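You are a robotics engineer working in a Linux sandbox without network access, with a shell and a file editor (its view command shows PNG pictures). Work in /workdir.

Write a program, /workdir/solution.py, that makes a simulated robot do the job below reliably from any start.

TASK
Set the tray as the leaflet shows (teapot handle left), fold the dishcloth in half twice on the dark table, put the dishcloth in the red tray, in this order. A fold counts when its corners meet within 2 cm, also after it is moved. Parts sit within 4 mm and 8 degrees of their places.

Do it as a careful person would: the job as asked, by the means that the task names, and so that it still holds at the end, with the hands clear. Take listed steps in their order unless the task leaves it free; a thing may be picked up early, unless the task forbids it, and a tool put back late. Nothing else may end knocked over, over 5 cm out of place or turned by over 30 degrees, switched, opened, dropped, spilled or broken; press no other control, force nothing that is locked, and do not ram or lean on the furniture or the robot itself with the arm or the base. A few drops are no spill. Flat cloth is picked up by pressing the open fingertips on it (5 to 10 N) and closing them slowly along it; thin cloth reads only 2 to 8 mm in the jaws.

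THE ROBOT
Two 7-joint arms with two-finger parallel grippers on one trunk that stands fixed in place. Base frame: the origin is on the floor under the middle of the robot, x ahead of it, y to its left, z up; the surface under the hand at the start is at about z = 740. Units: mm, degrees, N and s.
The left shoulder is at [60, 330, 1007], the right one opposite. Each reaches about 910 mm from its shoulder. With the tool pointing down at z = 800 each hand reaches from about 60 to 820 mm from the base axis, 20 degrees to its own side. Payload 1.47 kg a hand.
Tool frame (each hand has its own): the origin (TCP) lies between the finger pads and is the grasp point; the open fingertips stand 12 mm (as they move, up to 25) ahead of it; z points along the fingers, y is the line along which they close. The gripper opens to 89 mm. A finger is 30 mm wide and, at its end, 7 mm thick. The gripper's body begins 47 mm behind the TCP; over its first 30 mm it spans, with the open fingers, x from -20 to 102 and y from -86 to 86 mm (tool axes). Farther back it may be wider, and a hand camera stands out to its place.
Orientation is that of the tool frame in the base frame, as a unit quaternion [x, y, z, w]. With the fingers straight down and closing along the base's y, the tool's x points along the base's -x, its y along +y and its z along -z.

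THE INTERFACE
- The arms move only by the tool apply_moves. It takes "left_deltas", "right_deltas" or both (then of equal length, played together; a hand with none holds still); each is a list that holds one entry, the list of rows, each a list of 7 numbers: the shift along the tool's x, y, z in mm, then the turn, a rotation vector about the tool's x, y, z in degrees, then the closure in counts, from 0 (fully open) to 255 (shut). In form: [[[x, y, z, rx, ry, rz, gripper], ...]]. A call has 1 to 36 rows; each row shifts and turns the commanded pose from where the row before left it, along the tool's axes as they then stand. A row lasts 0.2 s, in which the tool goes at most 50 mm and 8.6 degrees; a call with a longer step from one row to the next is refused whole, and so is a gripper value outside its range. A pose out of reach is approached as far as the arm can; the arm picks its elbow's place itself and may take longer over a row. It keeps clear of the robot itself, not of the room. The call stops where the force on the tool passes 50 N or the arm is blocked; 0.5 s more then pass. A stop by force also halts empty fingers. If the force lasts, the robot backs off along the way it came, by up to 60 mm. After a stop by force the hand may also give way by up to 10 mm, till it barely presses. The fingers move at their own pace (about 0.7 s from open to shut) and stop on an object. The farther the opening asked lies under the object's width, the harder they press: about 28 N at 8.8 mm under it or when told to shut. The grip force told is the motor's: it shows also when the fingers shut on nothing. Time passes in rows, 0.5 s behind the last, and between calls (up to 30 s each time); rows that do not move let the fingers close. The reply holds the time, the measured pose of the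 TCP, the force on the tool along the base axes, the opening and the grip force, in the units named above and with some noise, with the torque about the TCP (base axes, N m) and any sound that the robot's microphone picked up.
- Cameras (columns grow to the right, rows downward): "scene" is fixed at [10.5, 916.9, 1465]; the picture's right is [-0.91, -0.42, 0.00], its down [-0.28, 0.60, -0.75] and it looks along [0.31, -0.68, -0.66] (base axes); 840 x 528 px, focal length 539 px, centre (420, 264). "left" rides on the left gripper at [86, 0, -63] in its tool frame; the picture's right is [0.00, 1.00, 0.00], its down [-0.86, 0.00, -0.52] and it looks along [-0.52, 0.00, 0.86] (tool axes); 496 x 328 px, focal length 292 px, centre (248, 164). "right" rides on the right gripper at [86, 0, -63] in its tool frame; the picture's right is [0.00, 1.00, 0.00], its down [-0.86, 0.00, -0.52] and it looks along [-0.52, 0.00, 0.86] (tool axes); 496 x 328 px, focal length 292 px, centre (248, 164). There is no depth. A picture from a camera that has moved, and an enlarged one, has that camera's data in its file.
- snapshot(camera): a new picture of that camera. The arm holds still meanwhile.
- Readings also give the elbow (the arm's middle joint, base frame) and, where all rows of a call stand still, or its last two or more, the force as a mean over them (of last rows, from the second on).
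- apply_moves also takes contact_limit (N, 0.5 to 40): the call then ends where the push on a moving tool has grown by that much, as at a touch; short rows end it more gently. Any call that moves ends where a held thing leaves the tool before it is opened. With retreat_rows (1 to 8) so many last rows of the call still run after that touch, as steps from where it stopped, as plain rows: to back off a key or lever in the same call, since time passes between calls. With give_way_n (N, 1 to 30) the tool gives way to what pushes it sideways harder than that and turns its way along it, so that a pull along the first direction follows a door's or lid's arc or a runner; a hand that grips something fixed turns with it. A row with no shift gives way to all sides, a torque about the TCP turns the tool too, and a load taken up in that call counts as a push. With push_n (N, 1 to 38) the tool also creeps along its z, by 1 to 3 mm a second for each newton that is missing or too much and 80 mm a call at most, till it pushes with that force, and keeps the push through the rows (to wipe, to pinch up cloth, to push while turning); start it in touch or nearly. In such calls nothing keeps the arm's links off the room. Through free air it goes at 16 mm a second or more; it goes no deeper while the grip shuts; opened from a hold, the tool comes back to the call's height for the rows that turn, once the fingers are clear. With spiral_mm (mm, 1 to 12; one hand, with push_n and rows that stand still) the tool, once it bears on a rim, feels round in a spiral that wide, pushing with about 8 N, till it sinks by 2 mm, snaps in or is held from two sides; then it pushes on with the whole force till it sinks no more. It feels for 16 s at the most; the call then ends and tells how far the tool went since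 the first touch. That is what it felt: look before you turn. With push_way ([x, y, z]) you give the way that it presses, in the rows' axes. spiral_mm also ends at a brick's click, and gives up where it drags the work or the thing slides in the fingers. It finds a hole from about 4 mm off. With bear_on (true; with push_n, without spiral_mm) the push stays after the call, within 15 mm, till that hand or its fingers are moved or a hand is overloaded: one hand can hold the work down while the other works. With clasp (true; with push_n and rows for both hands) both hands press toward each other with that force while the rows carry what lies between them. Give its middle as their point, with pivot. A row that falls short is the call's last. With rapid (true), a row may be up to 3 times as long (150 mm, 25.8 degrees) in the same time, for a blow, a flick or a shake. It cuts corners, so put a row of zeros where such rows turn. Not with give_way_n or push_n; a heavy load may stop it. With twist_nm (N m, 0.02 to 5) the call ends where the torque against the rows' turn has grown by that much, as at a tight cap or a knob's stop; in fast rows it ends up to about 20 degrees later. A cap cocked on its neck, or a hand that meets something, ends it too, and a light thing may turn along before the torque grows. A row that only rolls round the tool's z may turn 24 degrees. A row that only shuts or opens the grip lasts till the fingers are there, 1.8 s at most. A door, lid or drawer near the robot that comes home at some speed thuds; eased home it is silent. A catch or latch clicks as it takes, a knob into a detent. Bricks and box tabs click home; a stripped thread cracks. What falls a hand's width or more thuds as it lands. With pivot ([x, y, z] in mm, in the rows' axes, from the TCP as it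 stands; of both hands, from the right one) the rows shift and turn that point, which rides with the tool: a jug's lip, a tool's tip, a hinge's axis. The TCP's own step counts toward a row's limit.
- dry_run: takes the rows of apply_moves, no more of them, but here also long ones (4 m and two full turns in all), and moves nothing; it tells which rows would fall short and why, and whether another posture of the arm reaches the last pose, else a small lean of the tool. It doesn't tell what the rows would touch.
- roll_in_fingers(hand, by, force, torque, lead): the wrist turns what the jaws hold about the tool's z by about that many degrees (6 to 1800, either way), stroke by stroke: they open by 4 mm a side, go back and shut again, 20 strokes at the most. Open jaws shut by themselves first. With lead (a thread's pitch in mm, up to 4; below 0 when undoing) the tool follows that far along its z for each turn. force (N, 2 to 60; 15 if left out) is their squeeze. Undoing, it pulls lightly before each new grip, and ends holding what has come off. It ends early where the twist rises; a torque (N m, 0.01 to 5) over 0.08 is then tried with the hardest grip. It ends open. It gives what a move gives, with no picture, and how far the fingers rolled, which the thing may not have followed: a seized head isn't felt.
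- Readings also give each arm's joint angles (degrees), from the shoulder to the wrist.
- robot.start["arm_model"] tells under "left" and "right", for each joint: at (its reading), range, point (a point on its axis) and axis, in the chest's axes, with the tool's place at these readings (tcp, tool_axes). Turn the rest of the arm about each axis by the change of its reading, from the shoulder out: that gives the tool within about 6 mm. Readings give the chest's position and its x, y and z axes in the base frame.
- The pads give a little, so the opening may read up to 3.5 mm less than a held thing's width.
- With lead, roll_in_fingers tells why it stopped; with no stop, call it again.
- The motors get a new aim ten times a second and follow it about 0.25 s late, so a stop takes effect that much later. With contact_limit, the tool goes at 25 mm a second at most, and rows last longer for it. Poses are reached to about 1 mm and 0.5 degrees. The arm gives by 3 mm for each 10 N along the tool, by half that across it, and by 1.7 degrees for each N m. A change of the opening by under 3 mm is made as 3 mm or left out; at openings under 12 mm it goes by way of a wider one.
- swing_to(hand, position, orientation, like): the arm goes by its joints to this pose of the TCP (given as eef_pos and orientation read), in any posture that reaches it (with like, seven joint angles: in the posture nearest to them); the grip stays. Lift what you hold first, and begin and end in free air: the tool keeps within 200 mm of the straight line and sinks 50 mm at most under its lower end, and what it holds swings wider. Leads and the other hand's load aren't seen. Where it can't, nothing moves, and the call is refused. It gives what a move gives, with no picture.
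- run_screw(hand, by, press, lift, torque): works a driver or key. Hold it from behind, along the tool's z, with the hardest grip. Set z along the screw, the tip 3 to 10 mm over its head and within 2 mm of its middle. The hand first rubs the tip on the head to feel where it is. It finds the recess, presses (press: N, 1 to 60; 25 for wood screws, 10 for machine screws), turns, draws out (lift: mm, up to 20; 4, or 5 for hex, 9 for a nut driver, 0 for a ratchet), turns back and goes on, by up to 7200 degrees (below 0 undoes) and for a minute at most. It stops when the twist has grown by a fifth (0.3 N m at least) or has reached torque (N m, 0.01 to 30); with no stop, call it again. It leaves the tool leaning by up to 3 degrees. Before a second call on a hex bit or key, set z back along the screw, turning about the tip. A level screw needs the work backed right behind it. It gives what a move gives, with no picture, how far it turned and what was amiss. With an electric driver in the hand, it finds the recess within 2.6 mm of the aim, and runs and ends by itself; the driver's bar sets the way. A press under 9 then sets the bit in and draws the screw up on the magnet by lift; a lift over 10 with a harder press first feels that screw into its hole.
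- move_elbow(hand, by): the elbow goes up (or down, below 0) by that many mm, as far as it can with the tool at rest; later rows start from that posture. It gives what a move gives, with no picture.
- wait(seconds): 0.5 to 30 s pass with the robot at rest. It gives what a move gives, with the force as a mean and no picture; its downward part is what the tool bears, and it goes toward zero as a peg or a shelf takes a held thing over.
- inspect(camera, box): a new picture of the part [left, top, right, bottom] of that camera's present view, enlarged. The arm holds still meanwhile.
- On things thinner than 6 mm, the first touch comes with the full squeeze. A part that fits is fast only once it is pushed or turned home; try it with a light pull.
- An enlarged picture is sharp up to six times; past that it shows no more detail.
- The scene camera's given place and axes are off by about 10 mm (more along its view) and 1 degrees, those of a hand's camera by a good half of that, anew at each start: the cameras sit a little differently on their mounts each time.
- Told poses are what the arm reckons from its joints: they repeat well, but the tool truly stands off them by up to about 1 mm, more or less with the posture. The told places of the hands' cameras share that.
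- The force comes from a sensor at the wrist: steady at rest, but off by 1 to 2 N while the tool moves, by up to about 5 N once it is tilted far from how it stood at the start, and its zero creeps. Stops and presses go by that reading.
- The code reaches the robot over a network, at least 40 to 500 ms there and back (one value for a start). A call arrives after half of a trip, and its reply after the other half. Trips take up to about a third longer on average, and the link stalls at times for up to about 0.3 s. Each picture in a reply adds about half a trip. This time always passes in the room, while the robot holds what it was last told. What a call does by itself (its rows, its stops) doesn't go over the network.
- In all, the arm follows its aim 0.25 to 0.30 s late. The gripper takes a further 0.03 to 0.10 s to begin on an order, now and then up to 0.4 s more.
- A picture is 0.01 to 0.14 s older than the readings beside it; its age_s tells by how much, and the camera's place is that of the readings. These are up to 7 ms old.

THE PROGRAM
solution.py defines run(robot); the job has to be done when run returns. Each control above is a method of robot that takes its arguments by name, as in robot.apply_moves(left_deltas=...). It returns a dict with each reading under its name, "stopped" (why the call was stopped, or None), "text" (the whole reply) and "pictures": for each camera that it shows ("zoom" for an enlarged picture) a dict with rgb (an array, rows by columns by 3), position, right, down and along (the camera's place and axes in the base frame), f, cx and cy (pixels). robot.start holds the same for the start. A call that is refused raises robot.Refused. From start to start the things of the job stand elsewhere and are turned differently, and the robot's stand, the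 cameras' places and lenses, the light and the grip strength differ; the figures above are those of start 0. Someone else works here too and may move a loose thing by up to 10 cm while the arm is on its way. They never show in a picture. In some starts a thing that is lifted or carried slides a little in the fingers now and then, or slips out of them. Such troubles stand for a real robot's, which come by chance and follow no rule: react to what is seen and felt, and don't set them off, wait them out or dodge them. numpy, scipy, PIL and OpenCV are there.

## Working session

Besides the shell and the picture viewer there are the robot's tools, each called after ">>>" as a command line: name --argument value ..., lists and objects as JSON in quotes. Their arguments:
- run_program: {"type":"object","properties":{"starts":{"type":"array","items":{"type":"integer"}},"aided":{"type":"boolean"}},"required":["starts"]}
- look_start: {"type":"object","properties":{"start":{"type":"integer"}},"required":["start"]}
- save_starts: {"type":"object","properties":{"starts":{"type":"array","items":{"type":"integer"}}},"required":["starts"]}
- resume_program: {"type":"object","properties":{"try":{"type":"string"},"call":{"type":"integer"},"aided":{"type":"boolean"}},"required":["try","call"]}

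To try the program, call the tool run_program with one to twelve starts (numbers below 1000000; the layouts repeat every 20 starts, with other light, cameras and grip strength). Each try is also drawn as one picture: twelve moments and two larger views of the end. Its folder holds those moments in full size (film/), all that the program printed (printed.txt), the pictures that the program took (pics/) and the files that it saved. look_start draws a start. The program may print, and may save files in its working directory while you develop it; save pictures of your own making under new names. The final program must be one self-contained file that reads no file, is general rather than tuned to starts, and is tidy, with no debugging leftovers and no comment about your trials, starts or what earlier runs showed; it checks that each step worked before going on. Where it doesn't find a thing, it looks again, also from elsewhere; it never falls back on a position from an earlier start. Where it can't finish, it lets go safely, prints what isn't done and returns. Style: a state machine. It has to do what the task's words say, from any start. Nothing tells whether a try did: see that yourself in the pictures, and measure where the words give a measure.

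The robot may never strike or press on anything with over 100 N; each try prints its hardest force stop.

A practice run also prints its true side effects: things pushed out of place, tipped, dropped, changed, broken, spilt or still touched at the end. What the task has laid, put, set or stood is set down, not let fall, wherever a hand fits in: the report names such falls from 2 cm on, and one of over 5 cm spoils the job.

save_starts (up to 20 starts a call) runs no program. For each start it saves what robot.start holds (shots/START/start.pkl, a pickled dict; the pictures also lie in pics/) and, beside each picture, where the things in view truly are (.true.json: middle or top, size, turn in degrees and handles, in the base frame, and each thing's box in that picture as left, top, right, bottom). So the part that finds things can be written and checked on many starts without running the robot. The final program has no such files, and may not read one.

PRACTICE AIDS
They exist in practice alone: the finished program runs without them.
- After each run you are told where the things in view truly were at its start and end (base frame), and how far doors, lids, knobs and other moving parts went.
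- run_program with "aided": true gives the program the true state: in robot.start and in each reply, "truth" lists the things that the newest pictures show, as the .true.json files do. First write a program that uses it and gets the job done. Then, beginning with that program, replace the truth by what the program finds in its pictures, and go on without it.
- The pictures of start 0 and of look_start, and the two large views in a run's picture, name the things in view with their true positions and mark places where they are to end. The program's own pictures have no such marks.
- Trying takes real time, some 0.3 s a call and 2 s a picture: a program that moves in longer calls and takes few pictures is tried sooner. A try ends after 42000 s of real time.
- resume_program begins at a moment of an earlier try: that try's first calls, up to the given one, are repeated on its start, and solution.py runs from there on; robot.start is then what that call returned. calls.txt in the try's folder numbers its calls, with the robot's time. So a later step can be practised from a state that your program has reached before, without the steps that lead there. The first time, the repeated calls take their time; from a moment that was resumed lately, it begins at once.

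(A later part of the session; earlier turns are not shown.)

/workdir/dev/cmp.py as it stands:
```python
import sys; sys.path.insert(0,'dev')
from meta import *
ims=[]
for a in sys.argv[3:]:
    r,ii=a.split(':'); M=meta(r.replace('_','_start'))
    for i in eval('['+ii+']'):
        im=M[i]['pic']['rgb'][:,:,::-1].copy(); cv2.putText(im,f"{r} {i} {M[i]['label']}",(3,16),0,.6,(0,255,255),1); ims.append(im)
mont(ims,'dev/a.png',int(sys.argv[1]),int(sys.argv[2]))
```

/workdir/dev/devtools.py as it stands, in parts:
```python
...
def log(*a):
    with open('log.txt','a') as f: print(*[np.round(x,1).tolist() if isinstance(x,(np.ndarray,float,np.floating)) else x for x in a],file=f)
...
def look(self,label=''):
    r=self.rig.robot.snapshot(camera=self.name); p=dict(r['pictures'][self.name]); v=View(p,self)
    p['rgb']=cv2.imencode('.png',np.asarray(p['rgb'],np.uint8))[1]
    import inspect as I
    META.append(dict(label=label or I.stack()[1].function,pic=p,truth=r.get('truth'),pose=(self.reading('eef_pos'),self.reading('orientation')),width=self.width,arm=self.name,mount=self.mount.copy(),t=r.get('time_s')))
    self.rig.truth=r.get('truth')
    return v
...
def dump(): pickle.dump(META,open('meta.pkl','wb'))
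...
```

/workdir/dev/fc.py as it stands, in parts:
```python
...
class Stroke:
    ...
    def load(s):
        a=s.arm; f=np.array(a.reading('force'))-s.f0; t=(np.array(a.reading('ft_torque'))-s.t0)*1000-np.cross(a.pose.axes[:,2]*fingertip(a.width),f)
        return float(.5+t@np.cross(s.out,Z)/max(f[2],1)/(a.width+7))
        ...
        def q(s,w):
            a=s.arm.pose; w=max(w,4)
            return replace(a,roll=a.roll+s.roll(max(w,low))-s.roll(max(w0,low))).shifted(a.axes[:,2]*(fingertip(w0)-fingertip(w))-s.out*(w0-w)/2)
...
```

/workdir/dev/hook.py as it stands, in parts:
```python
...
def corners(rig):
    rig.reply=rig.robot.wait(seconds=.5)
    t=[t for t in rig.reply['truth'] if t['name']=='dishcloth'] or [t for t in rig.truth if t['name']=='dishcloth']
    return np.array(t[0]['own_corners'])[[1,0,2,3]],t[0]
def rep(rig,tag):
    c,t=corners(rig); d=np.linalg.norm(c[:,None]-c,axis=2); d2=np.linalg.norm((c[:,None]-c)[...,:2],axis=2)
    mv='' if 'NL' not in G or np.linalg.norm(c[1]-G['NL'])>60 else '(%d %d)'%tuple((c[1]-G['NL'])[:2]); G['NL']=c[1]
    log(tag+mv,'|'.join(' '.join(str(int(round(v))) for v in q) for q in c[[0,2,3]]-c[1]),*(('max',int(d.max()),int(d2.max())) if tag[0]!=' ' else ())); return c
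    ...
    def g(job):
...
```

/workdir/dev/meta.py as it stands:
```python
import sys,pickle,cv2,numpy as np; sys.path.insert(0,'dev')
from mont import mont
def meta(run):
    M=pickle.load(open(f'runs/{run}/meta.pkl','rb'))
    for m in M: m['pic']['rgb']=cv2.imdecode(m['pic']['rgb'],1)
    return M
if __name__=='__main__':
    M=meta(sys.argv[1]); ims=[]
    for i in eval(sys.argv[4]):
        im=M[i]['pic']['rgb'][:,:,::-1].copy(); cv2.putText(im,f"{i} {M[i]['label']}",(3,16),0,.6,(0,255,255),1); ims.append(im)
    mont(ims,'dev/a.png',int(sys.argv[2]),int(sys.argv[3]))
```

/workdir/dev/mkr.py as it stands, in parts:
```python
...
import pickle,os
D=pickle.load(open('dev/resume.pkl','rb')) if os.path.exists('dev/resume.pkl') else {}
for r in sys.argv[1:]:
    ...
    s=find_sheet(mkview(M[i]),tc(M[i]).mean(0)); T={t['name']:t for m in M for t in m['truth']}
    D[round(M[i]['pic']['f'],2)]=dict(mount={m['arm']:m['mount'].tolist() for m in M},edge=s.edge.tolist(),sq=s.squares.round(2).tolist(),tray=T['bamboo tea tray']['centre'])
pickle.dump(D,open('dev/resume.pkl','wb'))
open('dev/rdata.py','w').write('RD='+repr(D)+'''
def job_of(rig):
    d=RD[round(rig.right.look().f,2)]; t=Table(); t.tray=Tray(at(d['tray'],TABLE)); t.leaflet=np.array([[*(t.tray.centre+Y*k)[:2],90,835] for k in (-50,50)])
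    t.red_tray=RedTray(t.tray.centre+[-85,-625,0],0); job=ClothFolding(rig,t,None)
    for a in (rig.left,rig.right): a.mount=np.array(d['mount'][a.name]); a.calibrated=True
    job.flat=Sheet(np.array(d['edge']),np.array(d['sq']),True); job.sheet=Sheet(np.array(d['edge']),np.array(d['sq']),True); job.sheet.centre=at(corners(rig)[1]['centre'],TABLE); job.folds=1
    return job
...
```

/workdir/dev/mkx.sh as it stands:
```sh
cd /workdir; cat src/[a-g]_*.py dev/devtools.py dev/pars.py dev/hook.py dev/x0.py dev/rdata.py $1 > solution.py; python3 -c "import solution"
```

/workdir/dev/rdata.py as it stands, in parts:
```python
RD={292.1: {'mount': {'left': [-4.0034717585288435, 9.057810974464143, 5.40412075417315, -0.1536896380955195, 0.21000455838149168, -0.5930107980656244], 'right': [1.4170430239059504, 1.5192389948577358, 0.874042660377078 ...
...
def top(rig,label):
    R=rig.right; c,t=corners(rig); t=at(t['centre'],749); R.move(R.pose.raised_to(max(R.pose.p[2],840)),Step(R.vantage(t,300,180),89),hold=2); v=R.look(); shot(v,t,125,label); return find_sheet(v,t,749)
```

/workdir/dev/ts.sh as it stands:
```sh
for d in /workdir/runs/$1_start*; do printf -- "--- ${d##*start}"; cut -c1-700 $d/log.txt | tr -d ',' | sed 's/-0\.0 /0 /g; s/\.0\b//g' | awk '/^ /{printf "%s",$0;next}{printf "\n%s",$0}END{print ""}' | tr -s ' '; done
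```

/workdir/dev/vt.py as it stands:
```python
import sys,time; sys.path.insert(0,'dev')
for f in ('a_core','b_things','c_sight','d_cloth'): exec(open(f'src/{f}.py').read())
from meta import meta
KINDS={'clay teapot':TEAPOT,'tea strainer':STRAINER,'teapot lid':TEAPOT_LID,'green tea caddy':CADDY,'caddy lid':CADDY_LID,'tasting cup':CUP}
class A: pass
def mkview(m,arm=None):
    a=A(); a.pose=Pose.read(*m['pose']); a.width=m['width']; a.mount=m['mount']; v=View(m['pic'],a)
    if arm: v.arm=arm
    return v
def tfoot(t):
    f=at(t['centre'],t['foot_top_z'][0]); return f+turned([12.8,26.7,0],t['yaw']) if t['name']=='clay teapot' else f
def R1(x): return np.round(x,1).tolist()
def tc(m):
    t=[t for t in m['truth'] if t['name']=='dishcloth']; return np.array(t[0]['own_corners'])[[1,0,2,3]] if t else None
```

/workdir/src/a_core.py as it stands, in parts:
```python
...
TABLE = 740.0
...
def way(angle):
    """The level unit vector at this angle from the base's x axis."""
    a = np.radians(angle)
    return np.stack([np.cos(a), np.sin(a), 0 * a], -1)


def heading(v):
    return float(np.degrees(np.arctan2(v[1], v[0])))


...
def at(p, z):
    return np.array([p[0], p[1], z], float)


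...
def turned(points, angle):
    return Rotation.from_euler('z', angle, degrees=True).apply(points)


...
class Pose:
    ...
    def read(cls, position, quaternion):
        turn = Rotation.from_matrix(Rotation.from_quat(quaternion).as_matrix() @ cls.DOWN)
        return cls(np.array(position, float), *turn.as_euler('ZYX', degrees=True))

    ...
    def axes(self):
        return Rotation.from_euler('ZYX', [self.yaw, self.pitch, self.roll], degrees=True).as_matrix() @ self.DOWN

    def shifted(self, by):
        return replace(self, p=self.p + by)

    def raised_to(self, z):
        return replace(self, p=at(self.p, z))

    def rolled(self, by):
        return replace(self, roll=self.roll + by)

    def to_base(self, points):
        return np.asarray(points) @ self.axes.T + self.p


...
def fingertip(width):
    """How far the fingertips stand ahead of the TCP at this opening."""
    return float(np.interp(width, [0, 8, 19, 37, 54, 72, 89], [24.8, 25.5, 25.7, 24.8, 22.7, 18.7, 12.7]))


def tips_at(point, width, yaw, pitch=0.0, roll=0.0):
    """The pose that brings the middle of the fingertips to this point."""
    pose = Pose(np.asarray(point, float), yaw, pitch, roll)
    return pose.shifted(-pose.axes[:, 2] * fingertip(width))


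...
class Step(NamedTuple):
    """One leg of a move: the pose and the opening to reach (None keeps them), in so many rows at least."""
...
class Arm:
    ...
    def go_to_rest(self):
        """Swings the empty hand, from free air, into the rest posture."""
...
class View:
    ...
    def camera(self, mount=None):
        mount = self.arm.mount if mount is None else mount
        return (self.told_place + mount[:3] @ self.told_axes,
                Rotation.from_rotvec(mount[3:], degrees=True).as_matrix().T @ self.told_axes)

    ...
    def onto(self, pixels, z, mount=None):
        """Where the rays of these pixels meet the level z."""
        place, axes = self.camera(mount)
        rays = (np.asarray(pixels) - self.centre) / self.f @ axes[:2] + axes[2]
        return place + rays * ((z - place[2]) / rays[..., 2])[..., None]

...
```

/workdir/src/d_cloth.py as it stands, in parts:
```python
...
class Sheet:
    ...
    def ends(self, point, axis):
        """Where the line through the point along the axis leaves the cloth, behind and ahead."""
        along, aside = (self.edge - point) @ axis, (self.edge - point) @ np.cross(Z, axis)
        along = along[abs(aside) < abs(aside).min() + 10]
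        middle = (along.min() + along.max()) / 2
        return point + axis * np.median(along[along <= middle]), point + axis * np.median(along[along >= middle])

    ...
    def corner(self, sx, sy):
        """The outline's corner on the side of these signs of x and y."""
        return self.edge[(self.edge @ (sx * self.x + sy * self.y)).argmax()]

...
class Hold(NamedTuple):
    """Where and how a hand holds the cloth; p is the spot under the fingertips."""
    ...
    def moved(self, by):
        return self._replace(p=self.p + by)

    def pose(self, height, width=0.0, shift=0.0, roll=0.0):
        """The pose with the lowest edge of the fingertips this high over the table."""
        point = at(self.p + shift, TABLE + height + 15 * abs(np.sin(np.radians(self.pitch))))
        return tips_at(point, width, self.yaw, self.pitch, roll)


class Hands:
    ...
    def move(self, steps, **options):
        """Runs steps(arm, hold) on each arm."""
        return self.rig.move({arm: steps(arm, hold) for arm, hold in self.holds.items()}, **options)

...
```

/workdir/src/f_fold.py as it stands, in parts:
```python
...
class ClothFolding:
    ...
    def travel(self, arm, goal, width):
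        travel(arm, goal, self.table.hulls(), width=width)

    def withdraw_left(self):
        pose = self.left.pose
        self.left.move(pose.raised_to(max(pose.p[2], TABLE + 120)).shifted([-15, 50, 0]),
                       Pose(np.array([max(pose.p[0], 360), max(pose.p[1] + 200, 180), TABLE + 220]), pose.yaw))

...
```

View /workdir/dev/a.png

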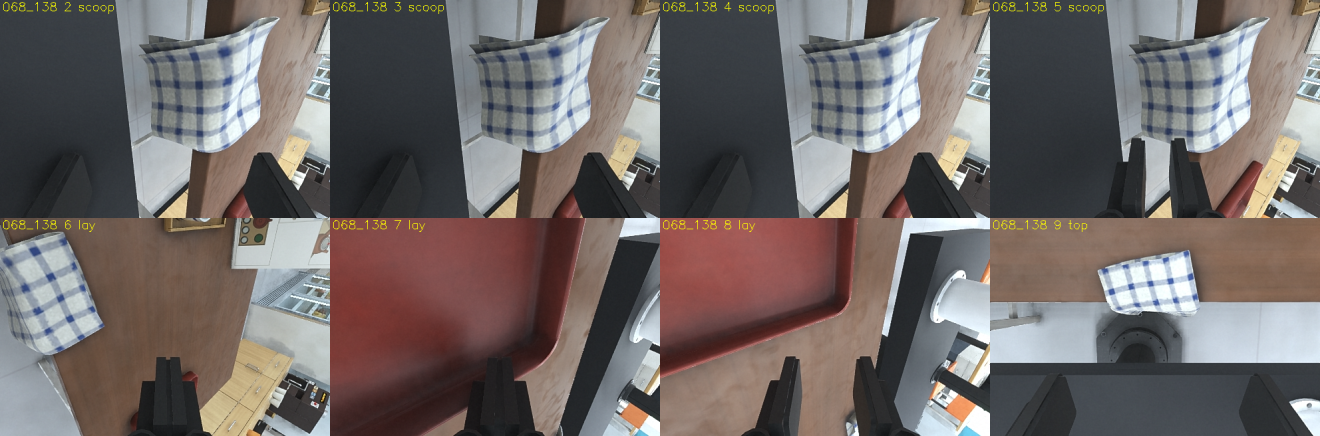

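```bash
cd /workdir && cat > dev/v16.py <<'E'
exec(open('dev/vt.py').read())
import pickle
print({k:v['tray'] for k,v in pickle.load(open('dev/resume.pkl','rb')).items()})
M=meta('068_start138')
for i,px in ((9,(248,(363-218)*1.503)),(2,(132*1.503,100*1.503))):
    v=mkview(M[i]); print(R1(v.camera()[0]),[R1(v.onto(np.array(px),z)[0]) for z in (600,650,700,750)])
E
python3 dev/v16.py
```

```text
{292.1: [485.0, 225.0, 748.0]}
[283.0, -83.5, 1050.8] [131.1, 147.9, 164.8, 181.6]
[106.6, 22.8, 833.9] [262.9, 229.5, 196.1, 162.7]
```

```bash
cd /workdir && python3 - <<'E'
s=open('dev/mkr.py').read()
s=s.replace("D[round(M[i]['pic']['f'],2)]=","D[r]=").replace("d=RD[round(rig.right.look().f,2)]","rig.right.look(); d=RD").replace("'RD='+repr(D)","'RD='+repr(D[r])").replace("D=pickle.load(open('dev/resume.pkl','rb')) if os.path.exists('dev/resume.pkl') else {}","D={}").replace("pickle.dump(D,open('dev/resume.pkl','wb'))\n","")
open('dev/mkr.py','w').write(s)
E
rm dev/resume.pkl; python3 dev/mkr.py 062_138; grep -il 'apex\|diag\|scoop' dev/*.py; grep -h '^PARS\|^VAR' dev/f*.py dev/g1.py dev/h*.py dev/c*.py | cut -c1-220 | head -24
```

```text
dev/e3.py
dev/lib0.py
dev/x1.py
dev/x2.py
```

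```bash
cd /workdir && cat > dev/x2.py <<'E'
def apex(job,s,depth=22,F=3,op=84):
    rig=job.rig; R=rig.right; d=way(s.turn+135); a=s.centre+s.x*((s.edge-s.centre)@s.x).max()+s.y*((s.edge-s.centre)@s.y).min(); h=Hold(a+d*depth,s.turn+135)
    job.travel(R,h.pose(40,op),op); R.move(h.pose(4,op),pace=8,hold=1); R.move(Step(rows=5),push_n=F,bear_on=True); R.look()
    ws=np.linspace(op,14,14)[1:]
    R.move(*[Step(R.pose.shifted(Z*(fingertip(w)-fingertip(op))),w) for w in ws],Step(width=0),hold=2,push_n=F,bear_on=True); log('apex',depth,'w',R.width); rep(rig,' grip'); R.look()
    R.move(h.pose(45,0,-d*15),pace=10,hold=1); rep(rig,' up'); R.look()
    return h,d
def drop(job,h,z=4):
    rig=job.rig; R=rig.right
    R.move(h.pose(z),pace=10,hold=1); rep(rig,' down'); R.move(Step(h.pose(z,45),45,4),hold=2); R.move(h.pose(60,45),pace=12,hold=1); rep(rig,'END'); R.look(); return top(rig,'e')
def to_tray(job,h,d):
    rig=job.rig; R=rig.right; red=job.table.red_tray; g=Hold(red.centre+turned([78,-58,0],red.turn),red.turn+135); d=way(red.turn+135)
    R.move(g.pose(55,0,d*260),pace=12,hold=1); rep(rig,' P')
    R.move(g.pose(55,0,d*120),pace=12,hold=1); rep(rig,' P'); R.move(g.pose(45,0,d*30),pace=12,hold=1); rep(rig,' P'); return drop(job,g,10)
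E
cat dev/x2.py > dev/x1.py; cat >> dev/x1.py <<'E'
def exp(rig):
    job=job_of(rig); rig.left.go_to_rest(); s=top(rig,'s'); rep(rig,'S')
    h,d=apex(job,s); h=h.moved(-Y*90); rig.right.move(h.pose(45),pace=12,hold=1); rep(rig,' drag'); s=drop(job,h.moved(-d*10))
    to_tray(job,*apex(job,s))
E
sh dev/mkx.sh dev/x1.py
```

```text
(no output)
```

>>> resume_program --try "062_start138" --call 244 --aided true

```text
start 138: the program ran to its end; ended at 535 s after 53 calls; force stops 0; side effects: none; picture: runs/069_start138/film.png
truly, at the start (base frame, mm): clay teapot middle [393.0, 223.0, 772.0], turned -93.0 degrees; tea strainer middle [355.0, 73.0, 758.0], turned 76.0 degrees; teapot lid middle [366.0, -45.0, 756.0], turned 94.0 degrees; green tea caddy middle [455.0, 119.0, 775.0], turned 0.0 degrees; caddy lid middle [442.0, -32.0, 750.0], turned 90.0 degrees; tasting cup middle [500.0, 327.0, 765.0], turned 2.0 degrees; tasting cup middle [337.0, 438.0, 765.0], turned -24.0 degrees; tasting cup middle [567.0, 440.0, 765.0], turned 68.0 degrees; tasting cup middle [484.0, 415.0, 765.0], turned -104.0 degrees; dishcloth middle [469.0, -234.0, 741.0], its own corners [[301.0, -83.0, 741.0], [287.0, -356.0, 741.0], [630.0, -379.0, 741.0], [643.0, -105.0, 742.0]], 100% lying open; dark table top [630.0, -100.0, 740.0], turned -90.0 degrees; towel basket top [500.0, -500.0, 745.0], turned -90.0 degrees; bamboo tea tray middle [585.0, 125.0, 748.0], turned -90.0 degrees; red tray middle [500.0, -500.0, 755.0], turned -90.0 degrees; tea tray leaflet middle [824.0, 104.0, 873.0], turned -81.0 degrees
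truly, at the end (base frame, mm): clay teapot middle [632.0, 172.0, 780.0], turned -179.0 degrees; green tea caddy middle [626.0, 37.0, 783.0], turned -9.0 degrees; caddy lid middle [626.0, 37.0, 814.0], turned 92.0 degrees; tasting cup middle [533.0, 30.0, 773.0], turned -29.0 degrees; tasting cup middle [533.0, 221.0, 773.0], turned 47.0 degrees; tasting cup middle [533.0, 158.0, 773.0], turned 8.0 degrees; tasting cup middle [533.0, 94.0, 773.0], turned 146.0 degrees; dishcloth middle [514.0, -485.0, 751.0], its own corners [[454.0, -403.0, 777.0], [470.0, -406.0, 773.0], [458.0, -412.0, 765.0], [461.0, -406.0, 767.0]], 27% lying open; dark table top [630.0, -100.0, 740.0], turned -90.0 degrees; towel basket top [500.0, -500.0, 745.0], turned -90.0 degrees; red tray middle [500.0, -500.0, 755.0], turned -90.0 degrees; red end cap middle [500.0, 685.0, 753.0], turned 90.0 degrees; orange offer flag middle [580.0, 700.0, 773.0], turned -90.0 degrees; bamboo tea tray middle [585.0, 125.0, 748.0], turned -90.0 degrees
```

```bash
cd /workdir && sh dev/ts.sh 069; python3 dev/cmp.py 4 330 069_138:2,3,4,6,8,9,10,11
```

```text
--- 138
S 7 0 10|5 -9 13|11 -2 -1 max 16 11
apex 22 w 4.4 grip(4 -3) 7 -1 10|4 -14 13|10 -3 -2 up(25 -23) 7 0 10|3 -14 14|10 -3 -1 drag(25 -46) 6 -3 10|-1 -14 14|8 -6 -1 down(-1 -2) 7 -3 11|-1 -13 13|9 -6 -1
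END(-1 0) 7 -2 10|-1 -14 13|8 -5 -1 max 19 14
apex 22 w 1.6 grip(0 0) 7 -2 10|-1 -14 13|8 -5 -2 up(19 -23) 12 -5 9|3 -18 13|9 -6 -2 P 4 -12 8|-12 -13 13|0 -10 -2 P 15 -11 8|3 -20 9|6 -8 -2 P 17 -5 -3|4 -7 -10|7 -1 -10 down(-3 0) 16 -3 -4|4 -9 -11|7 -3 -10
END(0 0) 16 -3 -4|4 -9 -12|7 -3 -10 max 16 16
```

View /workdir/dev/a.png

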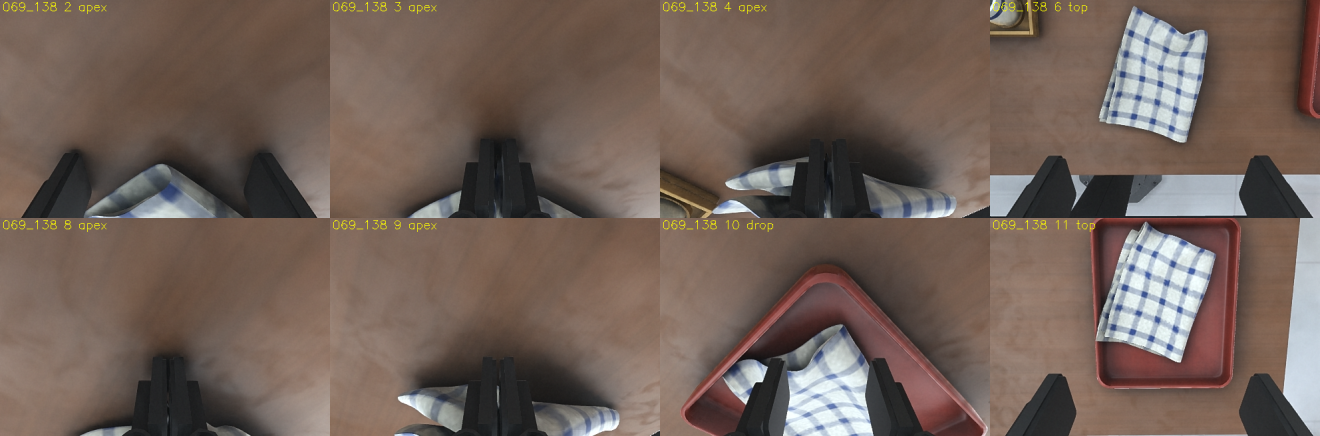

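```bash
cd /workdir && python3 - <<'E'
s=open('dev/x2.py').read()
s=s.replace("a=s.centre+s.x*((s.edge-s.centre)@s.x).max()+s.y*((s.edge-s.centre)@s.y).min();","a=s.corner(1,-1);")
s=s[:s.index('def to_tray')]+'''
def ang(job):
    c,_=corners(job.rig); log(' a',round(180-heading(c.mean(0)-job.right.pose.p)),(c[1]-job.table.red_tray.centre).astype(int))
def to_tray(job,h,d,back=85,H=55):
    rig=job.rig; R=rig.right; red=job.table.red_tray; f=lambda x,y,yaw: Hold(red.centre+turned([x,y,0],red.turn),red.turn+yaw)
    R.move(f(-back,120,100).pose(H),f(-back,-25,100).pose(H),pace=12,hold=1); rep(rig,' P'); ang(job)
    R.move(f(-back+25,-52,120).pose(H),f(0,-52,135).pose(H),pace=12,hold=1); rep(rig,' P'); ang(job); g=f(70,-52,140); R.move(g.pose(30),pace=12,hold=1); rep(rig,' P'); ang(job); return drop(job,g,10)
def centre(job,s,F=3):
    R=job.right; red=job.table.red_tray; a=Hold(s.centre,s.turn+90); b=Hold(red.centre,red.turn+90)
    job.travel(R,a.pose(50,70),70); R.move(a.pose(20,70),pace=10,hold=2); R.move(Step(rows=7),push_n=F,bear_on=True); rep(job.rig,' on')
    R.move(b.pose(0,70).raised_to(R.pose.p[2]),Step(rows=1),pace=4,push_n=F,bear_on=True); R.move(R.pose.shifted(Z*50),pace=10,hold=1); rep(job.rig,'SLID'); t=top(job.rig,'c'); log(s.centre-red.centre,s.turn,t.centre-red.centre,t.turn)
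'''
open('dev/x2.py','w').write(s)
E
cat dev/x2.py > dev/x1.py; cat >> dev/x1.py <<'E'
def exp(rig):
    job=job_of(rig); rig.left.go_to_rest(); s=top(rig,'s'); rep(rig,'S')
    s=to_tray(job,*apex(job,s,26)); centre(job,s)
E
sh dev/mkx.sh dev/x1.py
```

```text
(no output)
```

>>> resume_program --try "062_start138" --call 244 --aided true

```text
start 138: the program ran to its end; ended at 523 s after 45 calls; force stops 0; side effects: none; picture: runs/070_start138/film.png
truly, at the start (base frame, mm): clay teapot middle [393.0, 223.0, 772.0], turned -93.0 degrees; tea strainer middle [355.0, 73.0, 758.0], turned 76.0 degrees; teapot lid middle [366.0, -45.0, 756.0], turned 94.0 degrees; green tea caddy middle [455.0, 119.0, 775.0], turned 0.0 degrees; caddy lid middle [442.0, -32.0, 750.0], turned 90.0 degrees; tasting cup middle [500.0, 327.0, 765.0], turned 2.0 degrees; tasting cup middle [337.0, 438.0, 765.0], turned -24.0 degrees; tasting cup middle [567.0, 440.0, 765.0], turned 68.0 degrees; tasting cup middle [484.0, 415.0, 765.0], turned -104.0 degrees; dishcloth middle [469.0, -234.0, 741.0], its own corners [[301.0, -83.0, 741.0], [287.0, -356.0, 741.0], [630.0, -379.0, 741.0], [643.0, -105.0, 742.0]], 100% lying open; dark table top [630.0, -100.0, 740.0], turned -90.0 degrees; towel basket top [500.0, -500.0, 745.0], turned -90.0 degrees; bamboo tea tray middle [585.0, 125.0, 748.0], turned -90.0 degrees; red tray middle [500.0, -500.0, 755.0], turned -90.0 degrees; tea tray leaflet middle [824.0, 104.0, 873.0], turned -81.0 degrees
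truly, at the end (base frame, mm): clay teapot middle [632.0, 172.0, 780.0], turned -179.0 degrees; green tea caddy middle [626.0, 37.0, 783.0], turned -9.0 degrees; caddy lid middle [626.0, 37.0, 814.0], turned 92.0 degrees; tasting cup middle [533.0, 30.0, 773.0], turned -29.0 degrees; tasting cup middle [533.0, 221.0, 773.0], turned 47.0 degrees; tasting cup middle [533.0, 158.0, 773.0], turned 8.0 degrees; tasting cup middle [533.0, 94.0, 773.0], turned 146.0 degrees; dishcloth middle [496.0, -503.0, 750.0], its own corners [[411.0, -429.0, 748.0], [424.0, -432.0, 756.0], [420.0, -448.0, 755.0], [418.0, -434.0, 746.0]], 27% lying open; dark table top [630.0, -100.0, 740.0], turned -90.0 degrees; towel basket top [500.0, -500.0, 745.0], turned -90.0 degrees; red tray middle [500.0, -500.0, 755.0], turned -90.0 degrees; red end cap middle [500.0, 685.0, 753.0], turned 90.0 degrees; orange offer flag middle [580.0, 700.0, 773.0], turned -90.0 degrees; bamboo tea tray middle [585.0, 125.0, 748.0], turned -90.0 degrees
```

```bash
cd /workdir && sh dev/ts.sh 070; python3 dev/cmp.py 5 280 070_138:2,4,5,6,7
```

```text
--- 138
S 7 0 10|5 -9 13|11 -2 -1 max 16 11
apex 26 w 4.8 grip(8 -6) 6 -3 13|3 -16 14|9 -3 -2 up(25 -15) 6 -2 9|3 -15 10|9 -4 -2 P 2 -4 9|-14 -11 13|0 -10 0 a 83 [-100 147 1] P 13 -4 3|3 -16 7|5 -8 -3 a 51 [-111 84 9] P(26 -38) 14 0 5|9 -15 3|8 -5 -2 a 32 [-85 46 8] down(0 -1) 14 0 6|10 -15 3|8 -5 -2
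END(0 1) 14 -1 8|11 -17 8|8 -5 -2 max 21 20 on(0 0) 14 -1 8|12 -17 7|8 -5 -2
SLID(-4 25) 13 -3 8|9 -19 7|7 -5 -2 max 22 21
[12.3 -16.2 9] 5.9 [-0.5 -3 9] -1.5
```

View /workdir/dev/a.png

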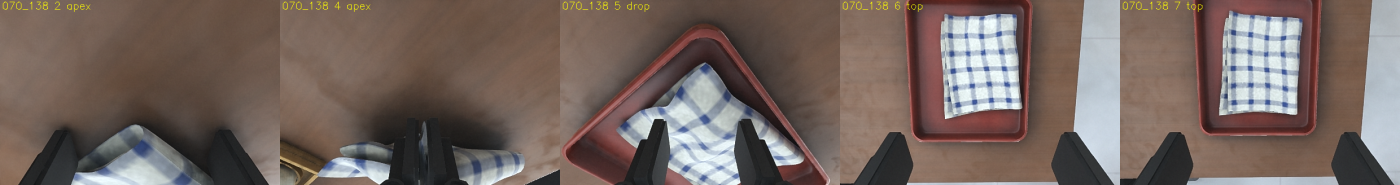

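```bash
cd /workdir && cat >> dev/x2.py <<'E'
def tz(rig): log(' z',int(corners(rig)[1]['top_z']-740))
def iron(job,s,inset=14,F=15,z0=0,xs=(-70,-25,20,65),go=0):
    R=job.right; rig=job.rig
    for k in xs:
        h=Hold(s.ends(s.centre+s.x*k,s.y)[0]+s.y*inset,s.turn+180)
        R.move(Step(h.pose(35+z0,8),8),pace=30); R.move(h.pose(8+z0,8),pace=6,hold=1); R.move(Step(rows=6),push_n=F,bear_on=True)
        if k==xs[0]: rep(rig,' on')
        R.move(R.pose.shifted(Z*30),pace=6)
    rep(rig,'IRON'); tz(rig)
E
cat dev/x2.py > dev/x1.py; cat >> dev/x1.py <<'E'
def exp(rig):
    job=job_of(rig); rig.left.go_to_rest(); s=top(rig,'s'); rep(rig,'S'); tz(rig); iron(job,s); s=top(rig,'s')
    s=to_tray(job,*apex(job,s,20),back=65); tz(rig); iron(job,s,z0=5); top(rig,'e')
E
sh dev/mkx.sh dev/x1.py
```

```text
(no output)
```

>>> resume_program --try "062_start138" --call 244 --aided true

```text
start 138: the program ran to its end; ended at 578 s after 81 calls; force stops 0; side effects: none; picture: runs/071_start138/film.png
truly, at the start (base frame, mm): clay teapot middle [393.0, 223.0, 772.0], turned -93.0 degrees; tea strainer middle [355.0, 73.0, 758.0], turned 76.0 degrees; teapot lid middle [366.0, -45.0, 756.0], turned 94.0 degrees; green tea caddy middle [455.0, 119.0, 775.0], turned 0.0 degrees; caddy lid middle [442.0, -32.0, 750.0], turned 90.0 degrees; tasting cup middle [500.0, 327.0, 765.0], turned 2.0 degrees; tasting cup middle [337.0, 438.0, 765.0], turned -24.0 degrees; tasting cup middle [567.0, 440.0, 765.0], turned 68.0 degrees; tasting cup middle [484.0, 415.0, 765.0], turned -104.0 degrees; dishcloth middle [469.0, -234.0, 741.0], its own corners [[301.0, -83.0, 741.0], [287.0, -356.0, 741.0], [630.0, -379.0, 741.0], [643.0, -105.0, 742.0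]], 100% lying open; dark table top [630.0, -100.0, 740.0], turned -90.0 degrees; towel basket top [500.0, -500.0, 745.0], turned -90.0 degrees; bamboo tea tray middle [585.0, 125.0, 748.0], turned -90.0 degrees; red tray middle [500.0, -500.0, 755.0], turned -90.0 degrees; tea tray leaflet middle [824.0, 104.0, 873.0], turned -81.0 degrees
truly, at the end (base frame, mm): clay teapot middle [632.0, 172.0, 780.0], turned -179.0 degrees; green tea caddy middle [626.0, 37.0, 783.0], turned -9.0 degrees; caddy lid middle [626.0, 37.0, 814.0], turned 92.0 degrees; tasting cup middle [533.0, 30.0, 773.0], turned -29.0 degrees; tasting cup middle [533.0, 221.0, 773.0], turned 47.0 degrees; tasting cup middle [533.0, 158.0, 773.0], turned 8.0 degrees; tasting cup middle [533.0, 94.0, 773.0], turned 146.0 degrees; dishcloth middle [498.0, -517.0, 749.0], its own corners [[401.0, -462.0, 748.0], [412.0, -462.0, 755.0], [412.0, -477.0, 757.0], [407.0, -468.0, 746.0]], 28% lying open; dark table top [630.0, -100.0, 740.0], turned -90.0 degrees; towel basket top [500.0, -500.0, 745.0], turned -90.0 degrees; red tray middle [500.0, -500.0, 755.0], turned -90.0 degrees; red end cap middle [500.0, 685.0, 753.0], turned 90.0 degrees; orange offer flag middle [580.0, 700.0, 773.0], turned -90.0 degrees; bamboo tea tray middle [585.0, 125.0, 748.0], turned -90.0 degrees
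```

```bash
cd /workdir && sh dev/ts.sh 071
```

```text
--- 138
S 7 0 10|5 -9 13|11 -2 -1 max 16 11 z 20 on(0 0) 7 0 10|5 -9 13|11 -2 -1
IRON(-1 0) 7 -1 10|6 -12 13|12 -2 -1 max 18 13 z 21
apex 20 w 4.8 grip(3 -1) 6 -2 10|3 -16 13|9 -4 -2 up(24 -18) 9 -1 9|5 -14 11|10 -4 -2 P 7 -7 5|-6 -16 11|2 -11 0 a 77 [-106 155 1] P 6 -3 12|1 -17 12|3 -7 1 a 43 [-136 82 23] P(35 -42) 12 0 8|13 -15 9|7 -5 -2 a 28 [-101 40 8] down(-1 1) 11 0 8|12 -16 10|7 -6 -1
END(0 3) 11 -1 7|11 -17 9|6 -6 -2 max 22 20 z 26 on(0 -6) 12 0 7|12 -17 9|7 -5 -2
IRON(3 0) 11 0 7|11 -15 9|6 -6 -2 max 20 18 z 25
```

```bash
cd /workdir && cat >> dev/x2.py <<'E'
def brush(job,s,z,k=25,z0=5,frm=5,to=5):
    R=job.right; rig=job.job if hasattr(job,'job') else job.rig; a,b=s.ends(s.corner(-1,1)+s.x*k,s.y); a=Hold(a+s.y*frm,s.turn+180); b=Hold(b-s.y*to,s.turn+180)
    R.move(Step(a.pose(50,0),0),pace=30); R.move(a.pose(z+z0),pace=8,hold=1); R.move(b.pose(z+z0),pace=8,hold=1); rep(rig,' on'); R.move(b.pose(50),pace=12,hold=1); rep(rig,'BR%d'%z)
def pull(job,s,by=14,z0=5):
    R=job.right; rig=job.rig; c,_=corners(rig); h=Hold(c[2]+s.x*24-s.y*48,s.turn+180); op=40
    R.move(Step(h.pose(50,op),op),pace=30); R.move(h.pose(12+z0,op),pace=8,hold=1); R.move(Step(rows=6),push_n=6,bear_on=True); rep(rig,' on')
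    R.move(Step(R.pose.shifted(s.y*by/2),op-by,5),hold=2,push_n=6,bear_on=True); rep(rig,' shut'); R.look()
    p=R.pose; q=p.rolled(-20); e=lambda v: v.to_base([0,(op-by)/2+7,25]); q=q.shifted(e(p)-e(q)); log(' ',e(p)[1]<p.p[1],q.to_base([0,-15,25])[2]-p.to_base([0,-15,25])[2]); R.move(q,hold=2); rep(rig,' roll'); R.move(q.shifted(Z*40),pace=10,hold=1); rep(rig,'PULL')
E
cat dev/x2.py > dev/x1.py; cat >> dev/x1.py <<'E'
def exp(rig):
    job=job_of(rig); rig.left.go_to_rest(); s=top(rig,'s')
    s=to_tray(job,*apex(job,s,20),back=30)
    for z in (13,9,7): brush(job,s,z)
    s=top(rig,'e'); pull(job,s); pull(job,s,20); top(rig,'e')
E
sh dev/mkx.sh dev/x1.py
```

```text
(no output)
```

>>> resume_program --try "062_start138" --call 244 --aided true

```text
start 138: the program ran to its end; ended at 581 s after 82 calls; force stops 0; side effects: none; picture: runs/072_start138/film.png
truly, at the start (base frame, mm): clay teapot middle [393.0, 223.0, 772.0], turned -93.0 degrees; tea strainer middle [355.0, 73.0, 758.0], turned 76.0 degrees; teapot lid middle [366.0, -45.0, 756.0], turned 94.0 degrees; green tea caddy middle [455.0, 119.0, 775.0], turned 0.0 degrees; caddy lid middle [442.0, -32.0, 750.0], turned 90.0 degrees; tasting cup middle [500.0, 327.0, 765.0], turned 2.0 degrees; tasting cup middle [337.0, 438.0, 765.0], turned -24.0 degrees; tasting cup middle [567.0, 440.0, 765.0], turned 68.0 degrees; tasting cup middle [484.0, 415.0, 765.0], turned -104.0 degrees; dishcloth middle [469.0, -234.0, 741.0], its own corners [[301.0, -83.0, 741.0], [287.0, -356.0, 741.0], [630.0, -379.0, 741.0], [643.0, -105.0, 742.0]], 100% lying open; dark table top [630.0, -100.0, 740.0], turned -90.0 degrees; towel basket top [500.0, -500.0, 745.0], turned -90.0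 degrees; bamboo tea tray middle [585.0, 125.0, 748.0], turned -90.0 degrees; red tray middle [500.0, -500.0, 755.0], turned -90.0 degrees; tea tray leaflet middle [824.0, 104.0, 873.0], turned -81.0 degrees
truly, at the end (base frame, mm): clay teapot middle [632.0, 172.0, 780.0], turned -179.0 degrees; green tea caddy middle [626.0, 37.0, 783.0], turned -9.0 degrees; caddy lid middle [626.0, 37.0, 814.0], turned 92.0 degrees; tasting cup middle [533.0, 30.0, 773.0], turned -29.0 degrees; tasting cup middle [533.0, 221.0, 773.0], turned 47.0 degrees; tasting cup middle [533.0, 158.0, 773.0], turned 8.0 degrees; tasting cup middle [533.0, 94.0, 773.0], turned 146.0 degrees; dishcloth middle [510.0, -453.0, 754.0], its own corners [[476.0, -386.0, 783.0], [529.0, -373.0, 786.0], [504.0, -383.0, 797.0], [472.0, -399.0, 767.0]], 26% lying open; dark table top [630.0, -100.0, 740.0], turned -90.0 degrees; towel basket top [509.0, -491.0, 745.0], turned -88.0 degrees; red tray middle [509.0, -491.0, 755.0], turned -88.0 degrees; red end cap middle [500.0, 685.0, 753.0], turned 90.0 degrees; orange offer flag middle [580.0, 700.0, 773.0], turned -90.0 degrees; bamboo tea tray middle [585.0, 125.0, 748.0], turned -90.0 degrees
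```

```bash
cd /workdir && sh dev/ts.sh 072
```

```text
--- 138
apex 20 w 4.8 grip 8 0 7|4 -17 13|10 -4 -2 up(24 -25) 10 1 7|8 -15 11|10 -2 -2 P 3 -7 7|-12 -19 15|3 -9 0 a 80 [-55 159 1] P 6 -4 -4|-6 -17 -10|6 -1 -15 a 63 [-75 95 33] P(-10 -31) 10 -4 8|10 -27 13|8 -4 -2 a 36 [-85 64 8] down(-1 0) 11 -5 8|10 -27 13|9 -4 -2
END(-1 0) 11 -4 9|10 -28 14|8 -4 -2 max 32 29 on(24 30) 22 6 30|12 -10 21|6 0 -6
BR13(0 0) 22 6 30|12 -10 21|6 0 -6 max 39 22 on(30 17) 37 16 21|26 -26 30|-3 -16 -14
BR9(2 4) 35 15 20|22 -23 32|-5 -20 -12 max 62 53 on(0 -2) 39 12 26|23 -28 33|-4 -18 -12
BR7(3 4) 36 16 15|22 -16 31|-7 -22 -11 max 63 57 on(5 4) 55 -2 3|42 -6 1|-10 -15 -19 shut(-2 -1) 57 -3 6|41 -4 4|-8 -14 -18 True 12 roll(-7 -2) 60 -2 13|39 -1 11|-4 -12 -16
PULL(-1 0) 60 -1 13|40 -1 12|-3 -12 -16 max 70 63 on(12 -9) 56 4 -16|40 0 10|-4 -14 -15 shut(-3 4) 55 10 3|33 -2 16|-4 -13 -16 True 11 roll(0 1) 53 12 3|28 -10 22|-4 -13 -16
PULL(0 0) 53 13 3|28 3 14|-4 -13 -16 max 65 62
```

```bash
cd /workdir && cat > dev/v17.py <<'E'
exec(open('dev/vt.py').read())
M=meta('066_start138'); N=meta('062_start140')
ims=[cv2.resize(M[i]['pic']['rgb'][195:315,10:150,::-1],None,fx=3,fy=3,interpolation=cv2.INTER_CUBIC) for i in (3,4)]+[cv2.resize(N[68]['pic']['rgb'][75:195,80:300,::-1],None,fx=3,fy=3,interpolation=cv2.INTER_CUBIC)]
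cv2.imwrite('dev/a.png',np.hstack(ims)[::-1])
E
python3 dev/v17.py
```

```text
(no output)
```

View /workdir/dev/a.png

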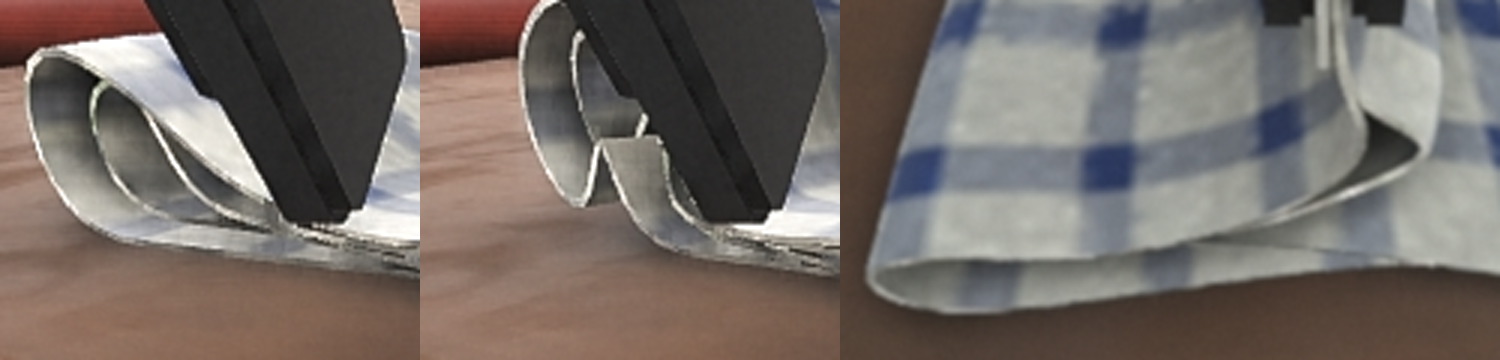

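```bash
cd /workdir && cat > dev/v18.py <<'E'
import pickle,glob,numpy as np,json
S=set()
def add(t):
    if t['name']=='dishcloth' and 'corners' in t: S.add((tuple(map(tuple,t['corners'])),tuple(map(tuple,t['own_corners']))))
for f in glob.glob('runs/*/meta.pkl'):
    try:
        for m in pickle.load(open(f,'rb')):
            for t in m.get('truth') or []: add(t)
    except Exception: pass
D=set()
for c,o in S:
    for a in c:
        for b in o:
            d=np.linalg.norm(np.subtract(a,b))
            if a not in o and abs(a[2]-b[2])<5 and a[2]<747: D.add((a,b,d))
d=np.array([x[2] for x in D]); h=np.bincount(d.round().astype(int)); h2=np.convolve(h,[1,1,1],'same')
print(len(S),[(k,int(h2[k])) for k in range(10,len(h)-4) if h2[k]==h2[k-4:k+5].max() and h2[k]>5])
E
python3 dev/v18.py
```

```text
833 [(33, 11), (52, 7), (53, 7), (72, 6), (95, 6), (96, 6), (97, 6), (110, 7), (120, 43), (137, 102), (147, 18), (155, 51), (169, 96), (181, 19), (182, 19), (190, 19), (195, 21), (202, 70), (213, 71), (223, 11), (237, 6), (253, 8), (262, 8), (279, 12), (288, 11), (300, 8), (314, 24), (323, 10)]
```

```bash
cd /workdir && cat > dev/x2.py <<'E'
def lower_tip(p,w,yaw,lean,pitch=0):
    q=tips_at(p,w,yaw,pitch,-lean); return q.shifted(-q.axes[:,1]*w/2+Z*(7*np.sin(np.radians(lean))+15*abs(np.sin(np.radians(pitch)))))
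def spat(job,s,path,dx=0,pin=True):
    rig=job.rig; L,R=rig.left,rig.right; cr,oe=s.ends(s.centre+s.x*dx,s.y); yaw=s.turn+180
    f=lambda u,z,l,w: Step(lower_tip(at(cr+s.y*u,TABLE+z),w,yaw,l),w)
    job.travel(R,f(-10,45,5,80).pose,80)
    if pin:
        p = Hold(s.ends(oe - s.y * 28, s.x)[0] + s.x * 24, s.turn, -28); job.travel(L, p.pose(100, 0, Y * 120), 0)
        L.move(p.pose(50), p.pose(10), pace=20, hold=1); L.move(Step(rows=4), push_n=8, bear_on=True)
    R.move(f(-10,4,5,80),pace=10,hold=2); R.move(Step(rows=5),push_n=4,bear_on=True); log('z',R.pose.p[2]-f(-10,0,5,80).pose.p[2])
    R.move(R.pose.shifted(s.y*path[0]),pace=4,push_n=4,bear_on=True); R.look()
    for q in path[1:]: R.move(f(*q),pace=5,hold=1); R.look()
    R.move(f(*q[:3],8),Step(width=0),pace=4,hold=3); R.look(); log(' w',R.width); rep(rig,' grip')
    if pin: L.move(L.pose.shifted(Z * 25), pace=15); job.withdraw_left()
    return q
def lay(job,H=70):
    rig=job.rig; R=rig.right; red=job.table.red_tray; y=way(red.turn+90)
    f=lambda u,z,l,w=6: lower_tip(red.centre+y*u+Z*z,w,red.turn+180,l)
    R.move(f(200,H,45),pace=12,hold=1); rep(rig,' P'); R.look(); R.move(f(20,H,45),pace=12,hold=1); rep(rig,' P'); R.move(f(-35,H-15,40),pace=12,hold=1); rep(rig,' P')
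    R.move(f(-40,10,25),pace=8,hold=1); rep(rig,' down'); R.move(Step(f(-48,10,25,35),35,3),Step(f(-62,30,20,45),45),f(-65,70,10,45),pace=6,hold=1); rep(rig,'END'); return top(rig,'e')
E
cat dev/x2.py > dev/x1.py; cat >> dev/x1.py <<'E'
def exp(rig):
    job=job_of(rig); s=top(rig,'s')
    spat(job,s,(18,(14,14,12,70),(27,29,30,60),(30,28,50,50),(53,8,50,45))); lay(job)
E
sh dev/mkx.sh dev/x1.py
```

```text
(no output)
```

>>> resume_program --try "062_start138" --call 244 --aided true

```text
start 138: the program ran to its end; ended at 506 s after 40 calls; force stops 0; side effects: none; picture: runs/073_start138/film.png
truly, at the start (base frame, mm): clay teapot middle [393.0, 223.0, 772.0], turned -93.0 degrees; tea strainer middle [355.0, 73.0, 758.0], turned 76.0 degrees; teapot lid middle [366.0, -45.0, 756.0], turned 94.0 degrees; green tea caddy middle [455.0, 119.0, 775.0], turned 0.0 degrees; caddy lid middle [442.0, -32.0, 750.0], turned 90.0 degrees; tasting cup middle [500.0, 327.0, 765.0], turned 2.0 degrees; tasting cup middle [337.0, 438.0, 765.0], turned -24.0 degrees; tasting cup middle [567.0, 440.0, 765.0], turned 68.0 degrees; tasting cup middle [484.0, 415.0, 765.0], turned -104.0 degrees; dishcloth middle [469.0, -234.0, 741.0], its own corners [[301.0, -83.0, 741.0], [287.0, -356.0, 741.0], [630.0, -379.0, 741.0], [643.0, -105.0, 742.0]], 100% lying open; dark table top [630.0, -100.0, 740.0], turned -90.0 degrees; towel basket top [500.0, -500.0, 745.0], turned -90.0 degrees; bamboo tea tray middle [585.0, 125.0, 748.0], turned -90.0 degrees; red tray middle [500.0, -500.0, 755.0], turned -90.0 degrees; tea tray leaflet middle [824.0, 104.0, 873.0], turned -81.0 degrees
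truly, at the end (base frame, mm): clay teapot middle [632.0, 172.0, 780.0], turned -179.0 degrees; tea strainer middle [620.0, 146.0, 796.0], turned 95.0 degrees; teapot lid middle [621.0, 146.0, 823.0], turned 124.0 degrees; green tea caddy middle [626.0, 37.0, 783.0], turned -9.0 degrees; caddy lid middle [626.0, 37.0, 814.0], turned 92.0 degrees; tasting cup middle [533.0, 30.0, 773.0], turned -29.0 degrees; tasting cup middle [533.0, 221.0, 773.0], turned 47.0 degrees; tasting cup middle [533.0, 158.0, 773.0], turned 8.0 degrees; tasting cup middle [533.0, 94.0, 773.0], turned 146.0 degrees; dishcloth middle [411.0, -89.0, 745.0], its own corners [[322.0, -26.0, 742.0], [329.0, -26.0, 752.0], [328.0, -36.0, 754.0], [333.0, -28.0, 741.0]], 27% lying open; dark table top [630.0, -100.0, 740.0], turned -90.0 degrees; bamboo tea tray middle [585.0, 125.0, 748.0], turned -90.0 degrees
```

```bash
cd /workdir && sh dev/ts.sh 073; python3 dev/cmp.py 4 330 073_138:2,3,4,5,6,7,8,9
```

```text
--- 138
z -1.1 w 0 grip 5 -1 10|4 -10 13|11 -2 0 P(-2 -4) 7 0 10|6 -10 12|11 -2 -1 P(0 0) 7 0 10|6 -10 12|11 -2 -1 P(0 0) 7 0 10|6 -10 12|11 -2 -1 down(0 0) 7 0 10|6 -10 12|11 -2 -1
END(0 0) 7 0 10|6 -10 12|11 -2 -1 max 16 11
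```

View /workdir/dev/a.png

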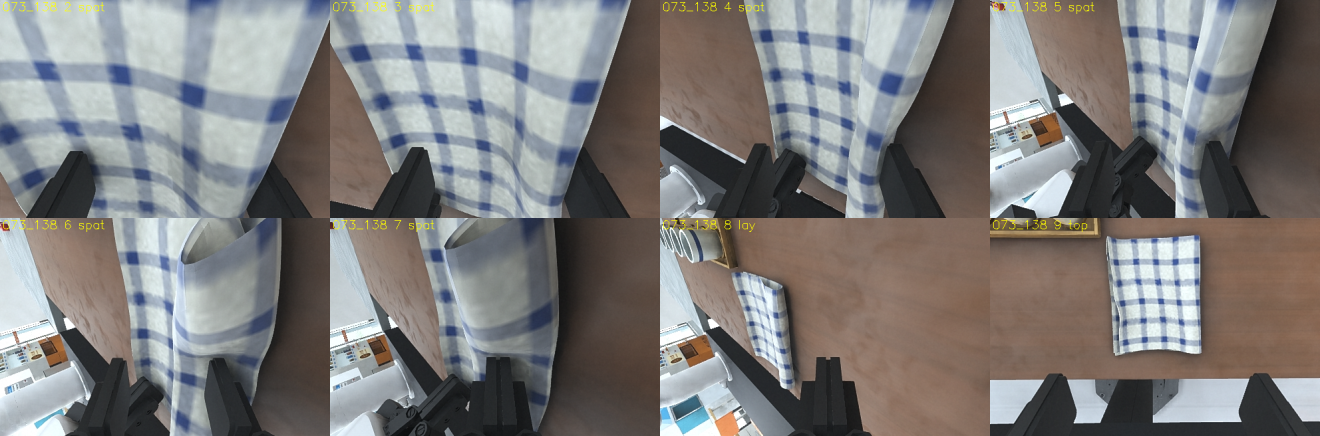

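```bash
cd /workdir && sed -i 's/s.x \* 24, s.turn, -28)/s.x * 22, s.turn-25, -28)/; s/R.look()/L.look()/g' dev/x2.py && cat dev/x2.py > dev/x1.py; cat >> dev/x1.py <<'E'
def exp(rig):
    job=job_of(rig); s=top(rig,'s')
    spat(job,s,(18,(16,14,8,70),(28,28,10,60),(34,28,10,55),(36,8,10,50))); lay(job)
E
sh dev/mkx.sh dev/x1.py; cat > dev/side.py <<'E'
exec(open('dev/vt.py').read())
M=meta(sys.argv[1].replace('_','_start')); ims=[]
for i in eval(sys.argv[2]):
    im=np.ascontiguousarray(M[i]['pic']['rgb'][::-1,::-1,::-1][:200,140:]); cv2.putText(im,str(i),(3,190),0,.6,(0,255,255),1); ims.append(im)
while len(ims)%3: ims.append(ims[0]*0)
cv2.imwrite('dev/a.png',np.vstack([np.hstack(ims[k:k+3]) for k in range(0,len(ims),3)]))
E
```

```text
(no output)
```

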